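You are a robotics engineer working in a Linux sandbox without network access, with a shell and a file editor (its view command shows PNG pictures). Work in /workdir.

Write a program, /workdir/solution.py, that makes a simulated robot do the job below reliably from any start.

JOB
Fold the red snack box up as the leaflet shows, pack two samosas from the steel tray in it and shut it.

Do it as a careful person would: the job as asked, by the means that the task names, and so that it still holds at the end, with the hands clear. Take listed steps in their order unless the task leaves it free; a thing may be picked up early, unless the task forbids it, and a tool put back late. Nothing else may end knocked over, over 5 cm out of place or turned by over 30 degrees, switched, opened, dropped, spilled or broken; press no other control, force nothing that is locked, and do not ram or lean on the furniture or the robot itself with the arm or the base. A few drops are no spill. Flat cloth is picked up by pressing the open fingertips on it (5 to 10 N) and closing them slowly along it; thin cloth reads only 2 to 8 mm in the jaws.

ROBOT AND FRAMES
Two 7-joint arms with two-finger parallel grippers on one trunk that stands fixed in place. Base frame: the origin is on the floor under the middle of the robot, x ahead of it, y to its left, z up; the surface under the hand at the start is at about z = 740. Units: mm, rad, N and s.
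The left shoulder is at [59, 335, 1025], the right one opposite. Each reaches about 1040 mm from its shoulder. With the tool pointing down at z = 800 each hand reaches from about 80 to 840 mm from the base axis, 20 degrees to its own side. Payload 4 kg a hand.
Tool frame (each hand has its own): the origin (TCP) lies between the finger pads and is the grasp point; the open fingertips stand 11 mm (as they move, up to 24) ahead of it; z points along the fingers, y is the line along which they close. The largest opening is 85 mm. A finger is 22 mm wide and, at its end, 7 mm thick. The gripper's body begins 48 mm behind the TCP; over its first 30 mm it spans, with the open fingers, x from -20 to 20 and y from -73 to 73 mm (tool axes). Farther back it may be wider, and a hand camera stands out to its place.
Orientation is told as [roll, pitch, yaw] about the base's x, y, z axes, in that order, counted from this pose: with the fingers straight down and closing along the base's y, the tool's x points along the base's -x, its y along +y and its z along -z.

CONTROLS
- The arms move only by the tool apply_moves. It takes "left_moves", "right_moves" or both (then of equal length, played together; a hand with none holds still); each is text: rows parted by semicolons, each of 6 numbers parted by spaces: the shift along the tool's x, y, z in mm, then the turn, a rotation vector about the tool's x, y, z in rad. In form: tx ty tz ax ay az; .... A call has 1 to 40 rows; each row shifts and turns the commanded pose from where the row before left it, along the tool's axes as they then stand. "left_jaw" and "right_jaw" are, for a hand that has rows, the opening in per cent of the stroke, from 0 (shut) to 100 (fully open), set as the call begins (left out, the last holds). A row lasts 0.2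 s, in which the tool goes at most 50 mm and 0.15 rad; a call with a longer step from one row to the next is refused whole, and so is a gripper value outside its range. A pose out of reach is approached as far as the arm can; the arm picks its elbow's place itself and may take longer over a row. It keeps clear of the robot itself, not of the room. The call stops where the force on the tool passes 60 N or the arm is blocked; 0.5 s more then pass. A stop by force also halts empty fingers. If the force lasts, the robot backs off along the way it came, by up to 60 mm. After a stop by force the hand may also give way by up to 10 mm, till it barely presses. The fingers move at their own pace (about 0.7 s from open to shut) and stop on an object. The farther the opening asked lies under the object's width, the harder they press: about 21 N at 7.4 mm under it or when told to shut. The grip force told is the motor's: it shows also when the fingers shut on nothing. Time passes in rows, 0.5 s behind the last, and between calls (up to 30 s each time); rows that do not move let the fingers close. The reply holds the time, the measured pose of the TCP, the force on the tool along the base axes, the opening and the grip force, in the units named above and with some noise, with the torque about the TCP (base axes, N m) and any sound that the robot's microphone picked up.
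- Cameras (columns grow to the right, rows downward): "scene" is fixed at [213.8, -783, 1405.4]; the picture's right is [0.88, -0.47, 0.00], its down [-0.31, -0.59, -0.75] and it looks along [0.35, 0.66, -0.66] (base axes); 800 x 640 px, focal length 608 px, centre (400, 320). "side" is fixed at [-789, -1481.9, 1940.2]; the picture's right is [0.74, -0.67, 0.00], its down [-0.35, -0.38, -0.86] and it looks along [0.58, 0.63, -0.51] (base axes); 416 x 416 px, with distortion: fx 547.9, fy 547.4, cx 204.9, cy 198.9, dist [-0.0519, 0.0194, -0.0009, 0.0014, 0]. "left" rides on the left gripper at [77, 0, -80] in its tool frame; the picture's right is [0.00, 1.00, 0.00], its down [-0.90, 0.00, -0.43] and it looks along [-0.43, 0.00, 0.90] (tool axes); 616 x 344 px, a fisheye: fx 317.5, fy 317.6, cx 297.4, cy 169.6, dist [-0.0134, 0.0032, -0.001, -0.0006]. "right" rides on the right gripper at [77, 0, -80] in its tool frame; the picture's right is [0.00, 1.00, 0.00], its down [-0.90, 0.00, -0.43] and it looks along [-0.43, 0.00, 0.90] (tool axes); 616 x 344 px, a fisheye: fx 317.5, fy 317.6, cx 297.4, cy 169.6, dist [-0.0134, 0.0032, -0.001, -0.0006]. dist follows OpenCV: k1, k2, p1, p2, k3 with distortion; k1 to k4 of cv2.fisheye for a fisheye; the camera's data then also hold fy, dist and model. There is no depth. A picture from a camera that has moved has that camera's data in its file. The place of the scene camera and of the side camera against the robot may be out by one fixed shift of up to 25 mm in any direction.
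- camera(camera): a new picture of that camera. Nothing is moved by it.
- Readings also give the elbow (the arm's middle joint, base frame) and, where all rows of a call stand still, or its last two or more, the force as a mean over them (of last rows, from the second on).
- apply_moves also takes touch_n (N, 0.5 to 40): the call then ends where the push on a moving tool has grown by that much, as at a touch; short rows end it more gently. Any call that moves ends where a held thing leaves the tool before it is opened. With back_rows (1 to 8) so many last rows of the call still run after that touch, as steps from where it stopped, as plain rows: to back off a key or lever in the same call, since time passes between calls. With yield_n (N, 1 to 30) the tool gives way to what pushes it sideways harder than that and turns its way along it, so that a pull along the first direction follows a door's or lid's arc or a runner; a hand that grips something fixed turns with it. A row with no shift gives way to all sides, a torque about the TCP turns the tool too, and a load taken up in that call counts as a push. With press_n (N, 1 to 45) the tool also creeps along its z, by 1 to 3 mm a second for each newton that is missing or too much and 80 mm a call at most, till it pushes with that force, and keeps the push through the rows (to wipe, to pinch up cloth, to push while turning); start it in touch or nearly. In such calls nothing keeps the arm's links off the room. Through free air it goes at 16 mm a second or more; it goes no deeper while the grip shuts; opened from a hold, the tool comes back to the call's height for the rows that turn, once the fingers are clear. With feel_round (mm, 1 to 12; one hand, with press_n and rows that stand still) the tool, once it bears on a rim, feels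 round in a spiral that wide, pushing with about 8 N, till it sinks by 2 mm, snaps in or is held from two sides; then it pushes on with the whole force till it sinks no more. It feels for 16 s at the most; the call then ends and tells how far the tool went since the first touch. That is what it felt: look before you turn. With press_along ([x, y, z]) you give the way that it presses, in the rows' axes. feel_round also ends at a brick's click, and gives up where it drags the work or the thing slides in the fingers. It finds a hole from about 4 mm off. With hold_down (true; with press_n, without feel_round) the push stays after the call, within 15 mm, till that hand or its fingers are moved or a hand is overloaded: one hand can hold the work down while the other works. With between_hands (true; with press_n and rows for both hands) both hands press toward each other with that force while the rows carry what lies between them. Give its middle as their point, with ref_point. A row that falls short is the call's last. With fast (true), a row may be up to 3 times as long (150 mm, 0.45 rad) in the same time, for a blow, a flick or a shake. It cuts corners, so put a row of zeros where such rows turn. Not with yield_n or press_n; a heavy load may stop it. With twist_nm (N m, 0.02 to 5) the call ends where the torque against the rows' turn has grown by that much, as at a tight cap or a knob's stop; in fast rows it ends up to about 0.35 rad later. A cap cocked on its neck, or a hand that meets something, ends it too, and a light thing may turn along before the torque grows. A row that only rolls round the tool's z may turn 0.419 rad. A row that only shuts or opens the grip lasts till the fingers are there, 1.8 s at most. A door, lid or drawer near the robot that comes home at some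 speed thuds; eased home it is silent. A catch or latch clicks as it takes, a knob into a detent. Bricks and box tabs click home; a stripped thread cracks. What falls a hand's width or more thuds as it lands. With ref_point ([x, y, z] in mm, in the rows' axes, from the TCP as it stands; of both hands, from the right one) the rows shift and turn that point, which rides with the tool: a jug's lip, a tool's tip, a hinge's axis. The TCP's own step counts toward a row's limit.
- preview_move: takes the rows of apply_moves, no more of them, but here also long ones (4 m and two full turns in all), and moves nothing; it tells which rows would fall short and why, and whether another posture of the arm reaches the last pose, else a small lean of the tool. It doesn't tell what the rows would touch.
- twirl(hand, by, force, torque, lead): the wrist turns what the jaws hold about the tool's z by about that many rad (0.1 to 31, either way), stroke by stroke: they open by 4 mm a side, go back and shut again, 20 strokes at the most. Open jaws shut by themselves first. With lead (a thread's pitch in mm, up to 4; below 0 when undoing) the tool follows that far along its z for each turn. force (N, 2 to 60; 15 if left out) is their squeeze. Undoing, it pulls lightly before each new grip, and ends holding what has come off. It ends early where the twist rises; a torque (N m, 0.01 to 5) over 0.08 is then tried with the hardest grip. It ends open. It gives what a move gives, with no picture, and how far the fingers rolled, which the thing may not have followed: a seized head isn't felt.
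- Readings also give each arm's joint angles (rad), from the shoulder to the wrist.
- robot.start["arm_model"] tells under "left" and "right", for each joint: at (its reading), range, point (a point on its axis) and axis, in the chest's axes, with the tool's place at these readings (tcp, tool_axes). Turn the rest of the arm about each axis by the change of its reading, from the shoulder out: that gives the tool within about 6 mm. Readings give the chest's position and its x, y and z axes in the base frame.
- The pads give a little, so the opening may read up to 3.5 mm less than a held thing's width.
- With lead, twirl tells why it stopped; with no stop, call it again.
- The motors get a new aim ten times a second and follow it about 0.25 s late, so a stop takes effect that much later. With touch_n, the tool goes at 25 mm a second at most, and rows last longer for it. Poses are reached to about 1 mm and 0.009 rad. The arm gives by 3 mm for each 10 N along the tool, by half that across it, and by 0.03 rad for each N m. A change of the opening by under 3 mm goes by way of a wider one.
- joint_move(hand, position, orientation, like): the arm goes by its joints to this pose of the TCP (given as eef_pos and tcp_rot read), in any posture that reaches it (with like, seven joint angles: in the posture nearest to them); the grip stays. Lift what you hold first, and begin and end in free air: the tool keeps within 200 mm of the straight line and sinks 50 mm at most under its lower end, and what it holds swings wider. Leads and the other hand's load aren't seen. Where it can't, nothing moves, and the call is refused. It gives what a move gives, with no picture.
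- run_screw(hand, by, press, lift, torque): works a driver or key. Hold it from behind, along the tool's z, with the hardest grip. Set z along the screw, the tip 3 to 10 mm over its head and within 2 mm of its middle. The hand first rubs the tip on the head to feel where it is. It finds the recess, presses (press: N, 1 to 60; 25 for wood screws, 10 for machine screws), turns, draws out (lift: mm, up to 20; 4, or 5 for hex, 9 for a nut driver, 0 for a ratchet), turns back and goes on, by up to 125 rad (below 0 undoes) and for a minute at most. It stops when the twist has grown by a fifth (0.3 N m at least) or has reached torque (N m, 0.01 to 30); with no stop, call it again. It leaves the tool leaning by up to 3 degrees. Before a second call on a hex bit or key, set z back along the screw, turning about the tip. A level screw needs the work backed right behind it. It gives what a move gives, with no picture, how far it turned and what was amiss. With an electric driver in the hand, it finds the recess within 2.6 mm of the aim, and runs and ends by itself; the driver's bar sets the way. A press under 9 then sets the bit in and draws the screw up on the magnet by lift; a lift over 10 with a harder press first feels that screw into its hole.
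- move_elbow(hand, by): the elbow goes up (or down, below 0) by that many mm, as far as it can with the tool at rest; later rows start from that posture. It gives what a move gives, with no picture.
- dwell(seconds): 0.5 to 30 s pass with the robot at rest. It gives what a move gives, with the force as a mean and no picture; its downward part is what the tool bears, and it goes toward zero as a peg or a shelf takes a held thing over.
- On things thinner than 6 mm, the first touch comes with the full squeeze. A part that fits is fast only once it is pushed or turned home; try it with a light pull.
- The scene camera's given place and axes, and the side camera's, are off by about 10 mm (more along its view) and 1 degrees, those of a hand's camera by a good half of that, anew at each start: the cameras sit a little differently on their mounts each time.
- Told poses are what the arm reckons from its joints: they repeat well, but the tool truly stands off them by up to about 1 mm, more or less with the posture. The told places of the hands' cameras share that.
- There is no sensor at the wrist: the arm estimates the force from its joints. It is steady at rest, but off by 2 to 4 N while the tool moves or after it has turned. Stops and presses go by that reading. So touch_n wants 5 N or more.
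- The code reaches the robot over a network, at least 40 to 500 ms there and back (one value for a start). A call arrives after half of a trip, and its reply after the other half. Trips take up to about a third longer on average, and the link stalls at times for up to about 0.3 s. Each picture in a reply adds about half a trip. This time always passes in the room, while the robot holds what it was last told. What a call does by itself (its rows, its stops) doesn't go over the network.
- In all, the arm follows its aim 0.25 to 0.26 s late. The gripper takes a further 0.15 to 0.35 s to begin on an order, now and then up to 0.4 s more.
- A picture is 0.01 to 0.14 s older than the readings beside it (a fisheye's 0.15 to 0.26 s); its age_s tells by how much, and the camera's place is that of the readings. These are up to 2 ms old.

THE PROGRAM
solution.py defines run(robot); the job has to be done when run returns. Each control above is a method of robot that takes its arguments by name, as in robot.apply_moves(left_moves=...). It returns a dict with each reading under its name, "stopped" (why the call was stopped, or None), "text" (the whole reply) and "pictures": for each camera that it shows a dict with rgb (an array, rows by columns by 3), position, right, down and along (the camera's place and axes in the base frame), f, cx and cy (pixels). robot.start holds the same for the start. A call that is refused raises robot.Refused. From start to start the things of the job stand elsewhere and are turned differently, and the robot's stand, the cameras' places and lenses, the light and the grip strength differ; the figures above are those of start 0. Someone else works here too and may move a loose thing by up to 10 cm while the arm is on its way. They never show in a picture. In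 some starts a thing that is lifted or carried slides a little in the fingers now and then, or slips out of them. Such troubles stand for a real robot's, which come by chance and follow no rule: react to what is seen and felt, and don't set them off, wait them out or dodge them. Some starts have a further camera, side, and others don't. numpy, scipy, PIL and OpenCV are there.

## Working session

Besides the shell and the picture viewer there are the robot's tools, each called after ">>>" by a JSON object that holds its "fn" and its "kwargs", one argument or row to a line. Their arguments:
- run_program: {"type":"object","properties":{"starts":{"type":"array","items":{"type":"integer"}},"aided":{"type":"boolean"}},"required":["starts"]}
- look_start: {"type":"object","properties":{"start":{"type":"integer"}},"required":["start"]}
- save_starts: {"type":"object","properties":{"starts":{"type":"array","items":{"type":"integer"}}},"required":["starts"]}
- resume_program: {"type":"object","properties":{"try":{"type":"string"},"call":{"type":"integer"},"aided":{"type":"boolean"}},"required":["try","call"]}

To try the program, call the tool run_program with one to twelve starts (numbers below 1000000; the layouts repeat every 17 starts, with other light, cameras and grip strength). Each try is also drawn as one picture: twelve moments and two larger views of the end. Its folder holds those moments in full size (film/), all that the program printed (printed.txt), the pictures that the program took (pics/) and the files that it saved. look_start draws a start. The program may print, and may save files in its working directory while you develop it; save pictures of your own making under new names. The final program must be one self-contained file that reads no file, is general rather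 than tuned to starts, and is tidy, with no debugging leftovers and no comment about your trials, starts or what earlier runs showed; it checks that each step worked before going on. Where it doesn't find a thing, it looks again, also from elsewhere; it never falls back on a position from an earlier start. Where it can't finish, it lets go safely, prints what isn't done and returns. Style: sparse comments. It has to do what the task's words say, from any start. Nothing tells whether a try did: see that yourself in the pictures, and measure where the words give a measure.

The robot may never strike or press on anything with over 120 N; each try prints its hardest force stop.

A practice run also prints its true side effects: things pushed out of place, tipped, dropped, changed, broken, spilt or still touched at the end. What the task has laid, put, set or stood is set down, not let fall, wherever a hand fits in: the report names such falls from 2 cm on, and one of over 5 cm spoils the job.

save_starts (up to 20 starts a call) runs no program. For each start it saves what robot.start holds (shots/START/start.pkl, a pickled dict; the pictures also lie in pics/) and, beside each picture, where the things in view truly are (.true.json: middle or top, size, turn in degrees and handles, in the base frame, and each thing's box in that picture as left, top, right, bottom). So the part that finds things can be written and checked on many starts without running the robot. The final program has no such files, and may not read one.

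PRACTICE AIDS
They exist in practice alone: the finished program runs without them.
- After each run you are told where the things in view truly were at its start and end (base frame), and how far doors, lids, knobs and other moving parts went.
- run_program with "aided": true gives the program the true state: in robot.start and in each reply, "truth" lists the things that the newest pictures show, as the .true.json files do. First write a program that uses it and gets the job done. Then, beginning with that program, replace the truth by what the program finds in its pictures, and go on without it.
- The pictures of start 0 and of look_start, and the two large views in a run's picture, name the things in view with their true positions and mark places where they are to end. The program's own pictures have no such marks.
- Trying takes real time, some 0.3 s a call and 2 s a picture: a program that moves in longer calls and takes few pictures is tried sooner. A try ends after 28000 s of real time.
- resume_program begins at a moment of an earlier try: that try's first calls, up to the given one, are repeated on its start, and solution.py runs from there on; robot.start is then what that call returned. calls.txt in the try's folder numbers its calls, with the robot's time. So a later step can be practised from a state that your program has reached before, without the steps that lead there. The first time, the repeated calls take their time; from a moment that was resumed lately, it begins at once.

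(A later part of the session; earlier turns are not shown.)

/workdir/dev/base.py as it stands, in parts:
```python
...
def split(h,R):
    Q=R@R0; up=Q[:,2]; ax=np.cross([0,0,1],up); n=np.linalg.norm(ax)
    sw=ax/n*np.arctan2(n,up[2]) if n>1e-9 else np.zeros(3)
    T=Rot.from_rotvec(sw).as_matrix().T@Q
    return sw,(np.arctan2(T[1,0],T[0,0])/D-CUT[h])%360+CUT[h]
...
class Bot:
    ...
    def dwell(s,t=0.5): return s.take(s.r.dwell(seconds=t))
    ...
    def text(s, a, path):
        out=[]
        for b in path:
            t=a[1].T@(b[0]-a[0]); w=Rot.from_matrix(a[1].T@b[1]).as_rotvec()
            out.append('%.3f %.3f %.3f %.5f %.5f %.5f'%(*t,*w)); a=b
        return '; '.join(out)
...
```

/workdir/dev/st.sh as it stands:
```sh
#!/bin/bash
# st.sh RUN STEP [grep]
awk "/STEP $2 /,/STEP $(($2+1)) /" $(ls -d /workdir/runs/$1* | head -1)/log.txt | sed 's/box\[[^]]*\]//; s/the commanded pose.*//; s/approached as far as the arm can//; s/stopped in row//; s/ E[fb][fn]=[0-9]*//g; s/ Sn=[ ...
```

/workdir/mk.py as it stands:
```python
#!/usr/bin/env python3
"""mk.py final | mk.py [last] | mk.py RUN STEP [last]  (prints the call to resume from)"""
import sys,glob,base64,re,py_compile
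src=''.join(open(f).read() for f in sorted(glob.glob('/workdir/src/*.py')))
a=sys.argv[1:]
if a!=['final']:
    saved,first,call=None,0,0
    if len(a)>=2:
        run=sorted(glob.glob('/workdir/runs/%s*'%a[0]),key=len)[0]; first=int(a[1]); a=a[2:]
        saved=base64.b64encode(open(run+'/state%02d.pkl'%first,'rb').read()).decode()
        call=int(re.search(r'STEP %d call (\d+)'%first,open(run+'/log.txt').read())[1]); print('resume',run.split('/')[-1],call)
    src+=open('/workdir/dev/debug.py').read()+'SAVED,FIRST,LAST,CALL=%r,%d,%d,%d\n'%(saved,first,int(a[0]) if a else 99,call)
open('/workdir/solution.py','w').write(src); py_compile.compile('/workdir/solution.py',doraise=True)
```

View /workdir/pics/ends.png

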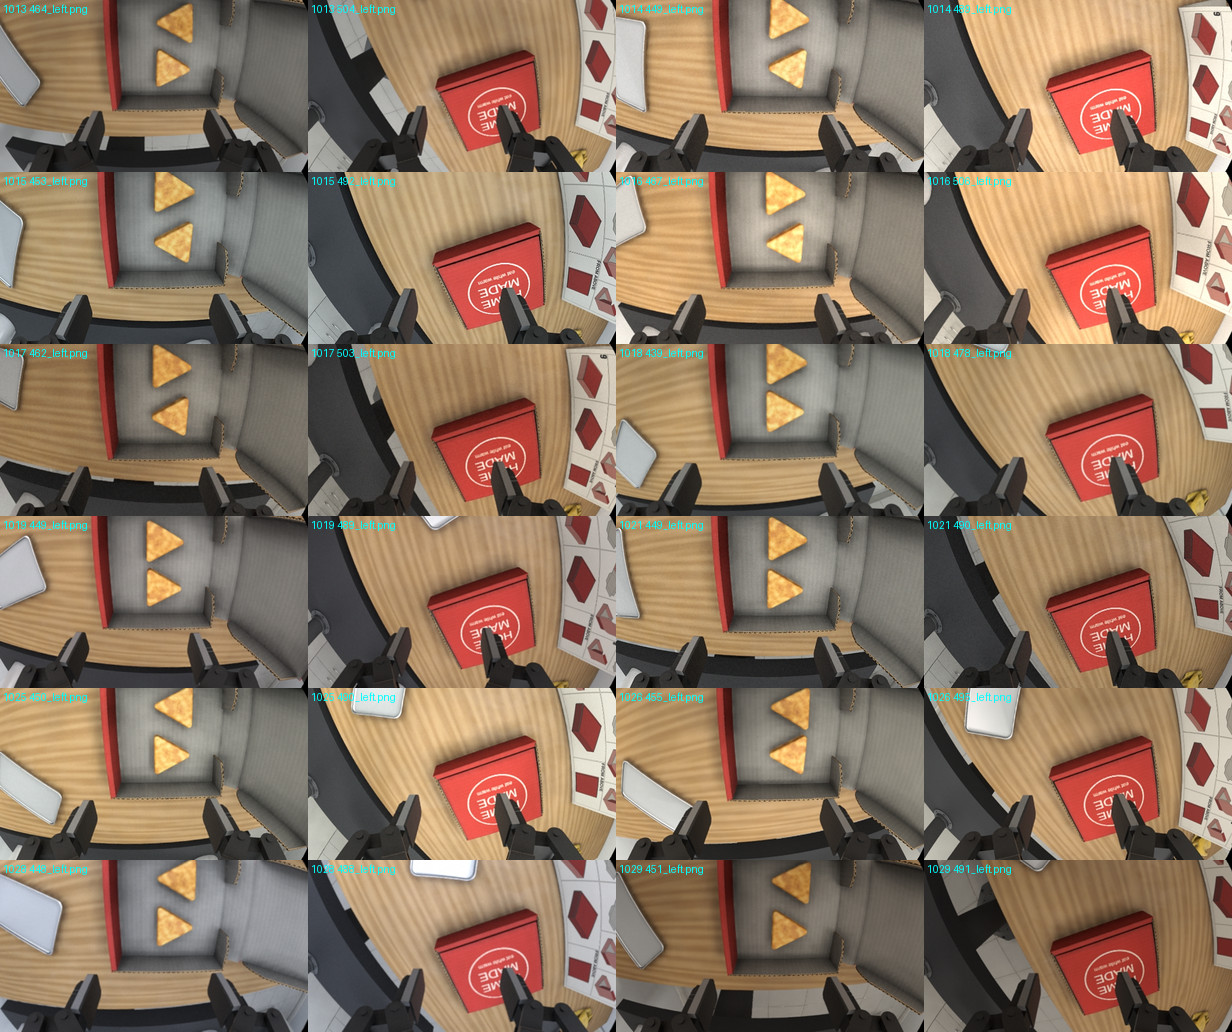

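```bash
cd /workdir; for s in 1017 1021 1018; do echo $s; awk '{c=substr($4,1,1); if(c!="c") printf "%s%s ", (c=="a"?"":c), (c=="a"?sprintf("%.0f",$2-p):""); else if(pc!="c") printf "[%d] ", $1; p=$2; pc=c} NR>150{exit}' runs/075_start$s/calls.txt; echo; done
```

```text
1017
j j d [4] 6 d [7] 3 d [10] 3 d [13] 3 d [16] 3 3 d [20] 3 d [23] 3 d [26] 3 d [29] 3 8 3 2 3 2 2 4 d [39] 1 2 1 2 2 4 2 2 d [50] 3 3 d [55] 6 3 2 2 2 d [63] 2 2 3 1 2 5 d 2 1 4 d [76] 3 d [79] 4 2 3 2 2 3 d [88] 1 2 3 1 2 5 d 2 2 4 d [101] 4 d [104] 4 2 3 2 2 3 d [113] 5 d 3 4 d [120] 3 d [123] 3 d [127] 5 d 3 4 d [134] 3 d [137] 4 2 4 3 2 2 3 d [147] 5 d 3 
1021
j j d [4] 6 d [7] 3 d [10] 3 d [13] 3 d [16] 3 3 d [20] 3 d [23] 3 d [26] 3 d [29] 3 11 3 d [34] 2 2 5 4 4 d [42] 2 1 2 3 2 2 4 d [52] 1 2 3 1 2 5 d 2 2 4 d [65] 3 d [68] 4 2 3 2 2 3 d [77] 1 2 3 1 2 5 d 2 1 4 d [90] 3 d [93] 4 2 3 2 2 2 d [102] 5 d 3 4 d [109] 3 d [112] 3 d [116] 5 d 3 4 d [123] 3 d [126] 4 2 4 3 2 2 3 d [136] 5 d 3 4 d [143] 3 d [146] 3 d [150] 
1018
j j d [4] 7 d [7] 4 d [10] 4 d [13] 4 d [16] 3 4 d [20] 4 d [23] 4 d [26] 3 d [29] 4 10 2 2 3 2 3 4 d [39] 2 2 3 2 3 5 d 2 1 4 d [52] 4 d [55] 4 2 3 2 3 3 d [64] 2 2 3 2 2 5 d 2 1 4 d [77] 4 d [80] 4 2 3 2 3 2 d [89] 6 d 3 5 d [96] 4 d [99] 4 d [103] 6 d 3 4 d [110] 4 d [113] 4 3 4 4 2 3 4 d [123] 7 d 3 4 d [130] 3 d [133] 4 d [137] 6 d 3 4 d [144] 3 d [147] 5 d [151] 
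```

```bash
cd /workdir; sed -n 30,66p runs/075_start1017/calls.txt | tr '\n' ';'; ls runs/075_start1017/pics | grep png | head -24 | tr '\n' ' '; python3 - <<'E'
import glob
from PIL import Image,ImageDraw
P=sorted(glob.glob('/workdir/runs/075_start1017/pics/*.png'),key=lambda p:int(p.split('/')[-1].split('_')[0]))
P=[p for p in P if 35<int(p.split('/')[-1].split('_')[0])<70][:6]
s=Image.new('RGB',(1232,344*3))
for i,p in enumerate(P):
    im=Image.open(p).convert('RGB'); ImageDraw.Draw(im).text((3,3),p.split('/')[-1],fill=(0,255,255)); s.paste(im,(616*(i%2),344*(i//2)))
s.save('/workdir/pics/s.png')
E
```

```text
30 59.6 s apply_moves;31 67.8 s apply_moves;32 70.7 s apply_moves;33 72.7 s apply_moves;34 75.4 s apply_moves;35 77.2 s apply_moves;36 79.7 s apply_moves;37 83.7 s apply_moves;38 84.9 s dwell;39 85.0 s camera;40 85.3 s camera;41 86.7 s apply_moves;42 88.6 s apply_moves;43 89.7 s apply_moves;44 91.2 s apply_moves;45 93.1 s apply_moves;46 97.2 s apply_moves;47 99.4 s apply_moves;48 101.9 s apply_moves;49 103.0 s dwell;50 103.2 s camera;51 103.4 s camera;52 106.4 s apply_moves;53 109.7 s apply_moves;54 110.8 s dwell;55 111.2 s camera;56 111.5 s camera;57 117.2 s apply_moves;58 119.8 s apply_moves;59 121.8 s apply_moves;60 124.3 s apply_moves;61 126.8 s apply_moves;62 128.0 s dwell;63 128.1 s camera;64 128.4 s camera;65 130.0 s apply_moves;66 132.0 s apply_moves;000_left.png 000_right.png 000_scene.png 000_side.png 006_scene.png 010_right.png 014_right.png 017_right.png 021_right.png 026_left.png 030_left.png 033_left.png 037_left.png 050_left.png 051_right.png 064_left.png 065_right.png 070_left.png 071_right.png 080_left.png 081_right.png 096_right.png 100_left.png 101_right.png 
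```

View /workdir/pics/s.png

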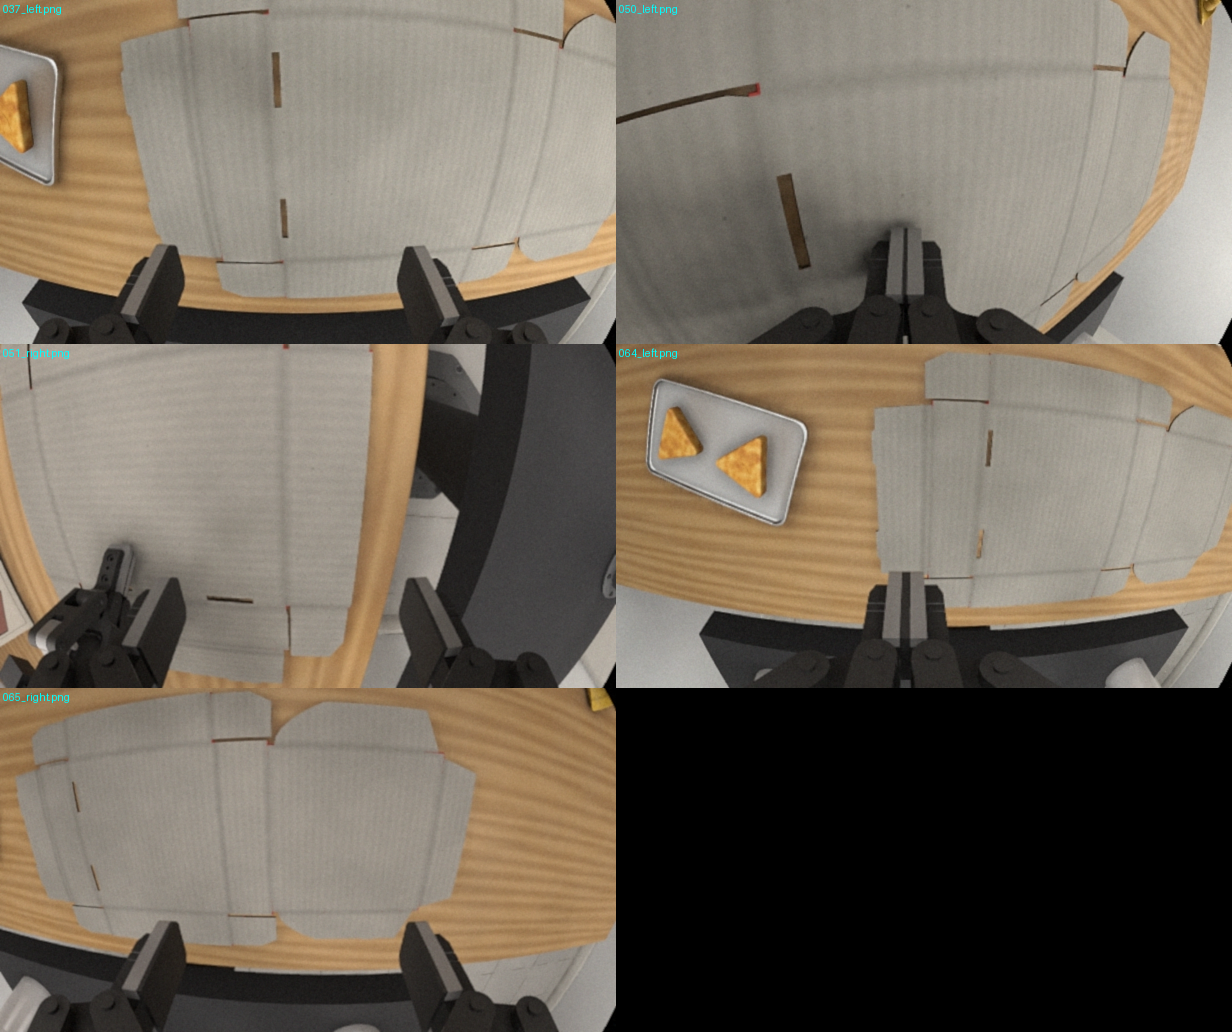

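```bash
cd /workdir; ./mk.py 0; for r in $(ls runs | grep -E '^07[13]_'); do echo "$r $(dev/st.sh $r 0 130 | grep -E 'fold_side' | sed -n 3,4p | sed 's/fold_side://' | tr '\n' ' ')"; done
```

```text
071_start1011 56 764 r[-102.    4.    1.] F[-25.   1.  12.] o86    57 765 r[-88.   3.  33.] F[-19.   1.   7.] o86   
071_start2045 
071_start2048 55 764 r[-102.    4.    1.] F[-17.   0.   4.] o86    56 765 r[-88.   3.  34.] F[-12.  -2.   6.] o86   
071_start2049 55 764 r[-102.    6.    1.] F[-20.   0.   9.] o86    56 765 r[-87.   5.  35.] F[-15.  -1.  11.] o86   
071_start2050 55 764 r[-101.    5.    1.] F[-19.   5.   8.] o86    56 765 r[-87.   4.  34.] F[-15.   2.   9.] o86   
071_start2051 55 764 r[-101.    5.    1.] F[-16.   3.   6.] o86    56 765 r[-87.   3.  34.] F[-11.  -1.   4.] o86   
071_start2052 55 764 r[-102.    4.    1.] F[-20.   5.  11.] o86    56 765 r[-87.   2.  34.] F[-15.  -0.   9.] o86   
071_start2053 55 764 r[-102.    5.    1.] F[-20.   1.   3.] o86    56 765 r[-87.   4.  34.] F[-14.  -0.   4.] o86   
071_start2054 42 764 r[-102.    5.    1.] F[-18.   3.   6.] o86    43 765 r[-88.   3.  34.] F[-13.  -2.   8.] o86   
071_start2055 42 764 r[-101.    4.    1.] F[-20.   2.   5.] o86    43 765 r[-87.   3.  34.] F[-14.   1.   4.] o86   
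071_start2056 55 764 r[-100.    4.    1.] F[-17.   6.   1.] o86    56 765 r[-86.   3.  35.] F[-11.   2.   1.] o86   
071_start2065 55 764 r[-102.    4.    1.] F[-18.   1.   6.] o86    56 765 r[-88.   3.  34.] F[-16.  -1.   8.] o86   
073_start125109 55 769 r[-102.    4.    1.] F[-25.   3.   9.] o86    56 770 r[-87.   3.  35.] F[-17.  -0.  10.] o86   
073_start151372 68 769 r[-103.    5.    1.] F[-21.   1.   8.] o86    69 770 r[-88.   4.  35.] F[-15.  -1.   8.] o86   
073_start165945 56 769 r[-101.    4.    1.] F[-17.   2.   0.] o86    57 770 r[-86.   3.  34.] F[-12.  -1.  -1.] o86   
073_start223655 68 769 r[-101.    6.    1.] F[-19.   2.   6.] o86    69 770 r[-87.   5.  35.] F[-14.  -1.   4.] o86   
073_start313978 55 769 r[-101.    4.    1.] F[-21.   7.   5.] o86    56 770 r[-87.   3.  33.] F[-17.   3.   3.] o86   
073_start388897 55 769 r[-102.    4.    2.] F[-19.   3.   7.] o86    56 770 r[-88.   3.  33.] F[-15.  -1.   5.] o86   
073_start492253 55 769 r[-101.    5.    1.] F[-16.   5.   8.] o86    56 770 r[-87.   3.  34.] F[-13.   1.   8.] o86   
073_start498419 68 769 r[-102.    5.    1.] F[-20.   1.   4.] o86    69 770 r[-87.   4.  36.] F[-14.   0.   6.] o86   
073_start584513 55 769 r[-102.    5.    2.] F[-21.   4.   4.] o85    56 770 r[-87.   3.  35.] F[-15.  -1.   4.] o85   
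073_start663101 55 769 r[-102.    6.    1.] F[-24.   2.   6.] o86    56 770 r[-88.   4.  33.] F[-17.  -1.   4.] o86   
073_start73073 55 769 r[-102.    5.    2.] F[-24.   1.  10.] o86    56 770 r[-87.   3.  34.] F[-18.  -3.   8.] o86   
073_start854505 55 769 r[-101.    5.    2.] F[-17.  -0.   8.] o86    56 770 r[-87.   3.  34.] F[-14.  -4.   7.] o86   
```

>>> {"fn": "run_program", "kwargs": {
  "starts": [1017],
  "aided": true
}}

```text
start 1017: the program ran to its end; ended at 119 s after 56 calls; force stops 0; side effects: snack box is still touched; picture: runs/076_start1017/film.png
truly, at the start (base frame, mm): red snack box middle [411.0, -46.0, 741.0], turned -178.0 degrees; samosa middle [455.0, 287.0, 753.0], turned -8.0 degrees; red snack box inside top [411.0, -48.0, 743.0], turned -178.0 degrees; samosa middle [484.0, 365.0, 753.0], turned 152.0 degrees; steel tray middle [471.0, 327.0, 745.0], turned -20.0 degrees; red baby t-shirt middle [723.0, 417.0, 760.0], its own corners (two of the hem, then the upper outer ends) [[679.0, 438.0, 741.0], [711.0, 435.0, 742.0], [661.0, 448.0, 743.0], [754.0, 363.0, 741.0]], the middle of its top edge [730.0, 486.0, 742.0], 28% lying open; red snack box right side middle [290.0, -50.0, 741.0], turned to 0.0 degrees (shut 90.0, open 0.0); red snack box front wall middle [408.0, 70.0, 741.0], turned to -0.0 degrees (shut 90.0, open 0.0); red snack box wall top middle [407.0, 98.0, 741.0], turned to -0.0 degrees (shut 90.0, open 0.0); red snack box right front ear middle [287.0, 68.0, 741.0], turned to -0.0 degrees (shut 90.0, open 0.0); red snack box back wall middle [415.0, -162.0, 741.0], turned to -0.0 degrees (shut 90.0, open 0.0); red snack box inner wall middle [406.0, 126.0, 741.0], turned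 to 0.0 degrees (shut 90.0, open 0.0); red snack box left side middle [533.0, -42.0, 741.0], turned to 0.0 degrees (shut 90.0, open 0.0); red snack box right back ear middle [294.0, -165.0, 741.0], turned to 0.0 degrees (shut 90.0, open 0.0); red snack box left front ear middle [528.0, 76.0, 741.0], turned to -0.0 degrees (shut 90.0, open 0.0); red snack box left back ear middle [536.0, -157.0, 741.0], turned to 0.0 degrees (shut 90.0, open 0.0)
truly, at the end (base frame, mm): red snack box middle [413.0, -46.0, 741.0], turned -177.0 degrees; samosa middle [455.0, 287.0, 753.0], turned -8.0 degrees; red snack box inside top [413.0, -48.0, 743.0], turned -177.0 degrees; samosa middle [484.0, 365.0, 753.0], turned 152.0 degrees; red snack box front wall middle [407.0, 70.0, 741.0], turned to 0.0 degrees (shut 90.0, open 0.0); red snack box wall top middle [406.0, 98.0, 742.0], turned to -0.0 degrees (shut 90.0, open 0.0); red snack box left side middle [534.0, -41.0, 741.0], turned to 0.1 degrees (shut 90.0, open 0.0); red snack box left front ear middle [528.0, 77.0, 742.0], turned to 0.0 degrees (shut 90.0, open 0.0); red snack box inner wall middle [405.0, 125.0, 742.0], turned to -0.0 degrees (shut 90.0, open 0.0); red snack box right side middle [313.0, -51.0, 766.0], turned to 82.7 degrees (shut 90.0, open 0.0); red snack box right front ear middle [308.0, 67.0, 766.0], turned to -0.8 degrees (shut 90.0, open 0.0); red snack box back wall middle [418.0, -162.0, 741.0], turned to 0.1 degrees (shut 90.0, open 0.0); red snack box left back ear middle [539.0, -156.0, 742.0], turned to 0.1 degrees (shut 90.0, open 0.0); red snack box right back ear middle [318.0, -166.0, 766.0], turned to -0.7 degrees (shut 90.0, open 0.0); red snack box lid middle [423.0, -273.0, 742.0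], turned to -0.1 degrees (shut 90.0, open 0.0); red snack box right lid wing middle [312.0, -281.0, 742.0], turned to -0.0 degrees (shut 90.0, open 0.0)
truly, parts that move: red snack box right side turns from 90 (shut) to 0 (open) degrees: 0 at the start, 0 to 141.3 on the way, 82.7 at the end; red snack box front wall turns from 90 (shut) to 0 (open) degrees: -0 at the start, -0 to -0 on the way, 0 at the end; red snack box wall top turns from 90 (shut) to 0 (open) degrees: -0 at the start, -0 to -0 on the way, -0 at the end; red snack box right front ear turns from 90 (shut) to 0 (open) degrees: -0 at the start, -14.1 to -0 on the way, -0.8 at the end; red snack box back wall turns from 90 (shut) to 0 (open) degrees: -0 at the start, -0 to 0.1 on the way, 0.1 at the end; red snack box inner wall turns from 90 (shut) to 0 (open) degrees: 0 at the start, 0 to 0 on the way, -0 at the end; red snack box left side turns from 90 (shut) to 0 (open) degrees: 0 at the start, 0 to 0.1 on the way, 0.1 at the end; red snack box right back ear turns from 90 (shut) to 0 (open) degrees: 0 at the start, -14.1 to 0 on the way, -0.7 at the end
The box is folded, holds two samosas and is shut.
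```

```bash
cd /workdir; ./mk.py final; cmp solution.py /tmp/solution_075.py && echo "final build restored"; sed 's/the commanded pose.*//' runs/076_start1017/log.txt | cut -c1-190 | sed -n '/STEP 0/,$p' | head -30; echo; sed -n 30,50p runs/076_start1017/calls.txt | tr '\n' ';'
```

```text
final build restored
STEP 0 call 32 raise the near side t=71
  #33 hold:658 l[30. 45. 65.] F[-1.  0. -1.] o0  box[-1.   2.3 -0.1] 
  #34 hold:659 l[29. 45. 15.] F[ 1. -0. -2.] o0  box[-1.   2.3 -0.1] 
  #35 hold:660 l[30. 44.  5.] F[-0.  1.  2.] o0  box[-1.   2.3 -0.1] 
  #36 hold:667 l[30. 44.  4.] F[ 5. -1. 40.] o0  box[-1.   2.3 -0.1] 
  #37 fold_side:765 r[-108.    5.   92.] F[-1. -1.  2.] o85  box[-1.   2.3 -0.1] 
  #38 look:685 r[-108.    5.   92.] F[-1. -1.  2.] o85  box[-1.   2.3 -0.1] 
LOOK #40  err[ 1.  -2.4  0.1]  sup 0.99/219
  #41 fold_side:768 r[-107.    5.   11.] F[-1. -0.  2.] o85  box[-1.   2.4 -0.1] 
  #42 fold_side:769 r[-103.    5.    2.] F[-21.   3.   7.] o86  box[-0.5  2.6  0.2] 
  #43 fold_side:770 r[-87.   4.  35.] F[-14.  -1.   8.] o86 Sn=44 box[0.8 2.  0.5] 
  #44 fold_side:771 r[-108.    4.   28.] F[-0.  0.  3.] o85 Sn=18 box[0.8 2.  0.5] 
  #45 fold_side:774 r[-109.  -30.    6.] F[-0.  0.  2.] o85  box[0.8 2.  0.5] 
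  #46 fold_side:776 r[-24. -30.  29.] F[-7.  1. 12.] o86 Sn=139 Efn=-7 Ebn=-7 box[0.6 2.  0.5] 
  #47 fold_side:778 r[-23. -30.  28.] F[-5.  1. 10.] o86 Sn=141 Efn=-14 Ebn=-14 box[0.6 2.  0.5] 
  #48 fold_side:779 r[-65. -30.  42.] F[ 0. -0.  3.] o85 Sn=83 Efn=-1 Ebn=-1 box[0.6 2.  0.5] 
  #49 fold_side:780 r[-66. -50. 112.] F[-0. -0.  2.] o85  box[0.6 2.  0.5] 
  #50 home:645 r[  51. -170.  209.] F[1. 1. 3.] o85  box[0.6 2.  0.5] 
  #51 look_twice:716 r[  51. -170.  210.] F[1. 1. 3.] o85  box[0.6 2.  0.5] 
  #53 look_twice:720 r[ -40. -191.  210.] F[-0.  1.  2.] o85  box[0.6 2.  0.5] 
  #54 look:685 r[ -40. -191.  210.] F[0. 1. 2.] o85  box[0.6 2.  0.5] 
LOOK #56 * err[ 0.1 -2.3  0.2] Sn=82 sup 0.97/469
END 56 {'Sn': 82.7, 'F': 0.0, 'T': -0.0, 'Efn': -0.8, 'B': 0.1, 'I': -0.0, 'Sf': 0.1, 'Ebn': -0.7, 'Eff': 0.0, 'Ebf': 0.1, 'Lid': -0.1, 'Tk': 0.0, 'Wn': -0.0, 'Wf': 0.0}

30 59.2 s apply_moves;31 67.7 s apply_moves;32 70.6 s apply_moves;33 72.7 s apply_moves;34 75.3 s apply_moves;35 77.2 s apply_moves;36 79.7 s apply_moves;37 83.7 s apply_moves;38 84.9 s dwell;39 85.0 s camera;40 85.3 s camera;41 86.8 s apply_moves;42 88.7 s apply_moves;43 91.3 s apply_moves;44 92.6 s apply_moves;45 94.3 s apply_moves;46 99.0 s apply_moves;47 105.6 s dwell;48 107.5 s apply_moves;49 108.8 s apply_moves;50 113.0 s apply_moves;
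```

```bash
cd /workdir; cat > solution.py <<'E'
def run(robot):
    print(robot.start['text'][:1500])
    print(robot.dwell(seconds=0.5)['text'][:900])
E
```

```text
(no output)
```

>>> {"fn": "resume_program", "kwargs": {
  "try": "075_start1017",
  "call": 43
}}

```text
start 1017: the program ran to its end; ended at 91 s after 1 calls; force stops 1, the hardest at 60 N; side effects: snack box is still touched; picture: runs/077_start1017/film.png
truly, at the start (base frame, mm): red snack box middle [411.0, -46.0, 741.0], turned -178.0 degrees; samosa middle [455.0, 287.0, 753.0], turned -8.0 degrees; red snack box inside top [411.0, -48.0, 743.0], turned -178.0 degrees; samosa middle [484.0, 365.0, 753.0], turned 152.0 degrees; steel tray middle [471.0, 327.0, 745.0], turned -20.0 degrees; red baby t-shirt middle [723.0, 417.0, 760.0], its own corners (two of the hem, then the upper outer ends) [[679.0, 438.0, 741.0], [711.0, 435.0, 742.0], [661.0, 448.0, 743.0], [754.0, 363.0, 741.0]], the middle of its top edge [730.0, 486.0, 742.0], 28% lying open; red snack box right side middle [290.0, -50.0, 741.0], turned to 0.0 degrees (shut 90.0, open 0.0); red snack box front wall middle [408.0, 70.0, 741.0], turned to -0.0 degrees (shut 90.0, open 0.0); red snack box wall top middle [407.0, 98.0, 741.0], turned to -0.0 degrees (shut 90.0, open 0.0); red snack box right front ear middle [287.0, 68.0, 741.0], turned to -0.0 degrees (shut 90.0, open 0.0); red snack box back wall middle [415.0, -162.0, 741.0], turned to -0.0 degrees (shut 90.0, open 0.0); red snack box inner wall middle [406.0, 126.0, 741.0], turned to 0.0 degrees (shut 90.0, open 0.0); red snack box left side middle [533.0, -42.0, 741.0], turned to 0.0 degrees (shut 90.0, open 0.0); red snack box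 right back ear middle [294.0, -165.0, 741.0], turned to 0.0 degrees (shut 90.0, open 0.0); red snack box left front ear middle [528.0, 76.0, 741.0], turned to -0.0 degrees (shut 90.0, open 0.0); red snack box left back ear middle [536.0, -157.0, 741.0], turned to 0.0 degrees (shut 90.0, open 0.0)
truly, at the end (base frame, mm): red snack box middle [415.0, -47.0, 741.0], turned -177.0 degrees; samosa middle [455.0, 287.0, 753.0], turned -8.0 degrees; red snack box inside top [415.0, -48.0, 743.0], turned -177.0 degrees; samosa middle [484.0, 365.0, 753.0], turned 152.0 degrees; red snack box right side middle [294.0, -52.0, 742.0], turned to 1.1 degrees (shut 90.0, open 0.0); red snack box front wall middle [410.0, 69.0, 742.0], turned to 0.3 degrees (shut 90.0, open 0.0); red snack box wall top middle [408.0, 97.0, 742.0], turned to -0.0 degrees (shut 90.0, open 0.0); red snack box left side middle [536.0, -41.0, 742.0], turned to 0.2 degrees (shut 90.0, open 0.0); red snack box left front ear middle [530.0, 76.0, 742.0], turned to 0.1 degrees (shut 90.0, open 0.0); red snack box right front ear middle [289.0, 65.0, 742.0], turned to 0.0 degrees (shut 90.0, open 0.0); red snack box right back ear middle [300.0, -168.0, 742.0], turned to 0.0 degrees (shut 90.0, open 0.0); red snack box inner wall middle [407.0, 125.0, 742.0], turned to -0.0 degrees (shut 90.0, open 0.0); red snack box back wall middle [421.0, -163.0, 741.0], turned to 0.0 degrees (shut 90.0, open 0.0); red snack box left back ear middle [542.0, -156.0, 742.0], turned to 0.1 degrees (shut 90.0, open 0.0); red snack box right lid wing middle [315.0, -282.0, 742.0], turned to 0.0 degrees (shut 90.0, open 0.0); red snack box lid middle [426.0, -274.0, 741.0], turned to -0.0 degrees (shut 90.0, open 0.0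)
truly, parts that move: red snack box right side turns from 90 (shut) to 0 (open) degrees: 0 at the start, 0 to 1.1 on the way, 1.1 at the end; red snack box front wall turns from 90 (shut) to 0 (open) degrees: -0 at the start, -0 to 0.3 on the way, 0.3 at the end; red snack box wall top turns from 90 (shut) to 0 (open) degrees: -0 at the start, -0 to -0 on the way, -0 at the end; red snack box right front ear turns from 90 (shut) to 0 (open) degrees: -0 at the start, -0 to -0 on the way, 0 at the end; red snack box back wall turns from 90 (shut) to 0 (open) degrees: -0 at the start, -0 to -0 on the way, 0 at the end; red snack box inner wall turns from 90 (shut) to 0 (open) degrees: 0 at the start, 0 to 0 on the way, -0 at the end; red snack box left side turns from 90 (shut) to 0 (open) degrees: 0 at the start, 0 to 0.2 on the way, 0.2 at the end; red snack box right back ear turns from 90 (shut) to 0 (open) degrees: 0 at the start, 0 to 0 on the way, 0 at the end
t: 89.7
left_eef_pos: [440.8, 8.3, 767.9]
left_tcp_rot: [0.563, 0.03, -3.103]
left_contact_force: [-0.8, -1.3, 7.9]
left_moment: [0.09, -0.03, 0.11]
left_opening: 12.7
left_grasp_force: 0.1
left_joint angles: [-0.063, 0.925, -0.691, 2.009, 0.264, 0.089, -0.621]
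left_elbow: [392.0, 358.1, 1281.9]
right_eef_pos: [311.2, -48.6, 753.2]
right_tcp_rot: [-0.031, 0.007, 1.607]
right_contact_force: [0.3, -0.3, 1.3]
right_moment: [-0.41, 0.32, 0.37]
right_opening: 85.2
right_grasp_force: 0.0
right_joint angles: [0.805, 0.668, -0.079, 2.108, 0.218, 0.358, -2.602]
right_elbow: [244.0, -146.1, 1354.9]
right joints allow a turn about the tool's z of: [1.745, -6.283]
chest position: [-0.2, -0.0, 1024.7]
chest axes: [[1.0, 0.0, 0.0001], [0.0, 1.0, 0.0], [-0.0001, 0.0, 1.0]]
stops so far: 1, the hardest at 60 N
stopped in row 2 (left hand): the force on the tool passed its limit at 60 N (the readings are from after the stop); the commanded pose is now the measured one
t: 90.9
left_eef_pos: [440.8, 9.8, 765.8]
left_tcp_rot: [0.557, 0.026, -3.103]
left_contact_force: [-0.8, 0.2, 4.9]
left_mean force: [-0.62, 0.26, 4.47]
left_moment: [0.12, -0.02, 0.19]
left_opening: 0.0
left_grasp_force: 0.2
left_joint angles: [-0.061, 0.925, -0.686, 2.007, 0.264, 0.091, -0.621]
left_elbow: [393.1, 357.1, 1281.0]
right_eef_pos: [311.2, -48.4, 753.5]
right_tcp_rot: [-0.033, 0.005, 1.607]
right_contact_force: [0.3, -0.1, 1.2]
right_mean force: [0.26, -0.06, 1.19]
right_moment: [-0.42, 0.27, 0.33]
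right_opening: 85.2
right_grasp_force: 0.1
right_joint angles: [0.806, 0.667, -0.077, 2.108, 0.218, 0.356, -2.604]
right_elbow: [244.1, -146.2, 1356.0]
chest position: [-0.1, 0.1, 1024.7]
chest axes: [[1.0, 0.0, 0.0], [0.0, 1.0, 0.0], [0.0, 0.0, 1.0]]
stops so far: 1, the hardest at 60 N
```

>>> {"fn": "resume_program", "kwargs": {
  "try": "075_start1017",
  "call": 42
}}

```text
start 1017: the program ran to its end; ended at 90 s after 1 calls; force stops 0; side effects: snack box is still touched; snack box right side is still touched; picture: runs/078_start1017/film.png
truly, at the start (base frame, mm): red snack box middle [411.0, -46.0, 741.0], turned -178.0 degrees; samosa middle [455.0, 287.0, 753.0], turned -8.0 degrees; red snack box inside top [411.0, -48.0, 743.0], turned -178.0 degrees; samosa middle [484.0, 365.0, 753.0], turned 152.0 degrees; steel tray middle [471.0, 327.0, 745.0], turned -20.0 degrees; red baby t-shirt middle [723.0, 417.0, 760.0], its own corners (two of the hem, then the upper outer ends) [[679.0, 438.0, 741.0], [711.0, 435.0, 742.0], [661.0, 448.0, 743.0], [754.0, 363.0, 741.0]], the middle of its top edge [730.0, 486.0, 742.0], 28% lying open; red snack box right side middle [290.0, -50.0, 741.0], turned to 0.0 degrees (shut 90.0, open 0.0); red snack box front wall middle [408.0, 70.0, 741.0], turned to -0.0 degrees (shut 90.0, open 0.0); red snack box wall top middle [407.0, 98.0, 741.0], turned to -0.0 degrees (shut 90.0, open 0.0); red snack box right front ear middle [287.0, 68.0, 741.0], turned to -0.0 degrees (shut 90.0, open 0.0); red snack box back wall middle [415.0, -162.0, 741.0], turned to -0.0 degrees (shut 90.0, open 0.0); red snack box inner wall middle [406.0, 126.0, 741.0], turned to 0.0 degrees (shut 90.0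, open 0.0); red snack box left side middle [533.0, -42.0, 741.0], turned to 0.0 degrees (shut 90.0, open 0.0); red snack box right back ear middle [294.0, -165.0, 741.0], turned to 0.0 degrees (shut 90.0, open 0.0); red snack box left front ear middle [528.0, 76.0, 741.0], turned to -0.0 degrees (shut 90.0, open 0.0); red snack box left back ear middle [536.0, -157.0, 741.0], turned to 0.0 degrees (shut 90.0, open 0.0)
truly, at the end (base frame, mm): red snack box middle [412.0, -46.0, 741.0], turned -178.0 degrees; samosa middle [455.0, 287.0, 753.0], turned -8.0 degrees; red snack box inside top [412.0, -48.0, 743.0], turned -178.0 degrees; samosa middle [484.0, 365.0, 753.0], turned 152.0 degrees; red snack box right side middle [291.0, -50.0, 741.0], turned to -0.0 degrees (shut 90.0, open 0.0); red snack box front wall middle [408.0, 70.0, 741.0], turned to 0.0 degrees (shut 90.0, open 0.0); red snack box wall top middle [407.0, 98.0, 742.0], turned to -0.0 degrees (shut 90.0, open 0.0); red snack box left side middle [533.0, -42.0, 741.0], turned to 0.0 degrees (shut 90.0, open 0.0); red snack box left front ear middle [529.0, 76.0, 742.0], turned to 0.0 degrees (shut 90.0, open 0.0); red snack box right front ear middle [287.0, 67.0, 741.0], turned to 0.0 degrees (shut 90.0, open 0.0); red snack box right back ear middle [295.0, -166.0, 741.0], turned to 0.0 degrees (shut 90.0, open 0.0); red snack box inner wall middle [406.0, 126.0, 742.0], turned to -0.0 degrees (shut 90.0, open 0.0); red snack box back wall middle [416.0, -162.0, 741.0], turned to 0.0 degrees (shut 90.0, open 0.0); red snack box left back ear middle [537.0, -158.0, 741.0], turned to 0.0 degrees (shut 90.0, open 0.0); red snack box right lid wing middle [308.0, -280.0, 742.0], turned to -0.0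 degrees (shut 90.0, open 0.0); red snack box lid middle [419.0, -273.0, 742.0], turned to -0.0 degrees (shut 90.0, open 0.0)
truly, parts that move: red snack box right side turns from 90 (shut) to 0 (open) degrees: 0 at the start, 0 to 0 on the way, -0 at the end; red snack box front wall turns from 90 (shut) to 0 (open) degrees: -0 at the start, -0 to -0 on the way, 0 at the end; red snack box wall top turns from 90 (shut) to 0 (open) degrees: -0 at the start, -0 to -0 on the way, -0 at the end; red snack box right front ear turns from 90 (shut) to 0 (open) degrees: -0 at the start, -0 to -0 on the way, 0 at the end; red snack box back wall turns from 90 (shut) to 0 (open) degrees: -0 at the start, -0 to -0 on the way, 0 at the end; red snack box inner wall turns from 90 (shut) to 0 (open) degrees: 0 at the start, 0 to 0 on the way, -0 at the end; red snack box left side turns from 90 (shut) to 0 (open) degrees: 0 at the start, 0 to 0 on the way, 0 at the end; red snack box right back ear turns from 90 (shut) to 0 (open) degrees: 0 at the start, 0 to 0 on the way, 0 at the end
t: 88.6
left_eef_pos: [439.7, 10.5, 764.2]
left_tcp_rot: [0.553, 0.024, -3.107]
left_contact_force: [4.4, 0.9, 39.1]
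left_still pressing with: 40
left_moment: [-0.27, -0.06, 0.15]
left_opening: 0.0
left_grasp_force: 23.0
left_joint angles: [-0.058, 0.929, -0.682, 2.004, 0.269, 0.098, -0.623]
left_elbow: [393.0, 356.1, 1279.9]
right_eef_pos: [308.8, -46.9, 752.6]
right_tcp_rot: [-0.031, 0.003, 1.609]
right_contact_force: [-19.5, 1.5, 8.2]
right_moment: [-0.62, 0.44, 0.35]
right_opening: 85.6
right_grasp_force: 0.6
right_joint angles: [0.805, 0.67, -0.084, 2.11, 0.222, 0.353, -2.609]
right_elbow: [245.0, -146.1, 1354.9]
right joints allow a turn about the tool's z of: [1.745, -6.283]
chest position: [-1.0, -0.1, 1024.9]
chest axes: [[1.0, 0.0, 0.0009], [0.0, 1.0, 0.0], [-0.0009, 0.0, 1.0]]
t: 89.8
left_eef_pos: [439.8, 10.5, 764.2]
left_tcp_rot: [0.553, 0.026, -3.107]
left_contact_force: [4.7, 1.1, 39.1]
left_mean force: [4.56, 0.98, 39.02]
left_still pressing with: 40
left_moment: [-0.28, -0.01, 0.14]
left_opening: 0.0
left_grasp_force: 23.9
left_joint angles: [-0.058, 0.929, -0.682, 2.005, 0.269, 0.098, -0.623]
left_elbow: [393.0, 356.1, 1279.9]
right_eef_pos: [309.0, -47.0, 752.6]
right_tcp_rot: [-0.031, 0.003, 1.609]
right_contact_force: [-19.2, 1.3, 8.1]
right_mean force: [-19.31, 1.36, 8.09]
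right_moment: [-0.64, 0.47, 0.36]
right_opening: 85.6
right_grasp_force: 0.6
right_joint angles: [0.803, 0.67, -0.084, 2.11, 0.222, 0.353, -2.609]
right_elbow: [245.0, -146.1, 1354.9]
chest position: [-0.9, -0.1, 1024.9]
chest axes: [[1.0, 0.0, 0.0009], [0.0, 1.0, 0.0], [-0.0009, 0.0, 1.0]]
```

```bash
cd /workdir; ./mk.py final; cmp solution.py /tmp/solution_075.py && echo "final build restored"
```

```text
final build restored
```

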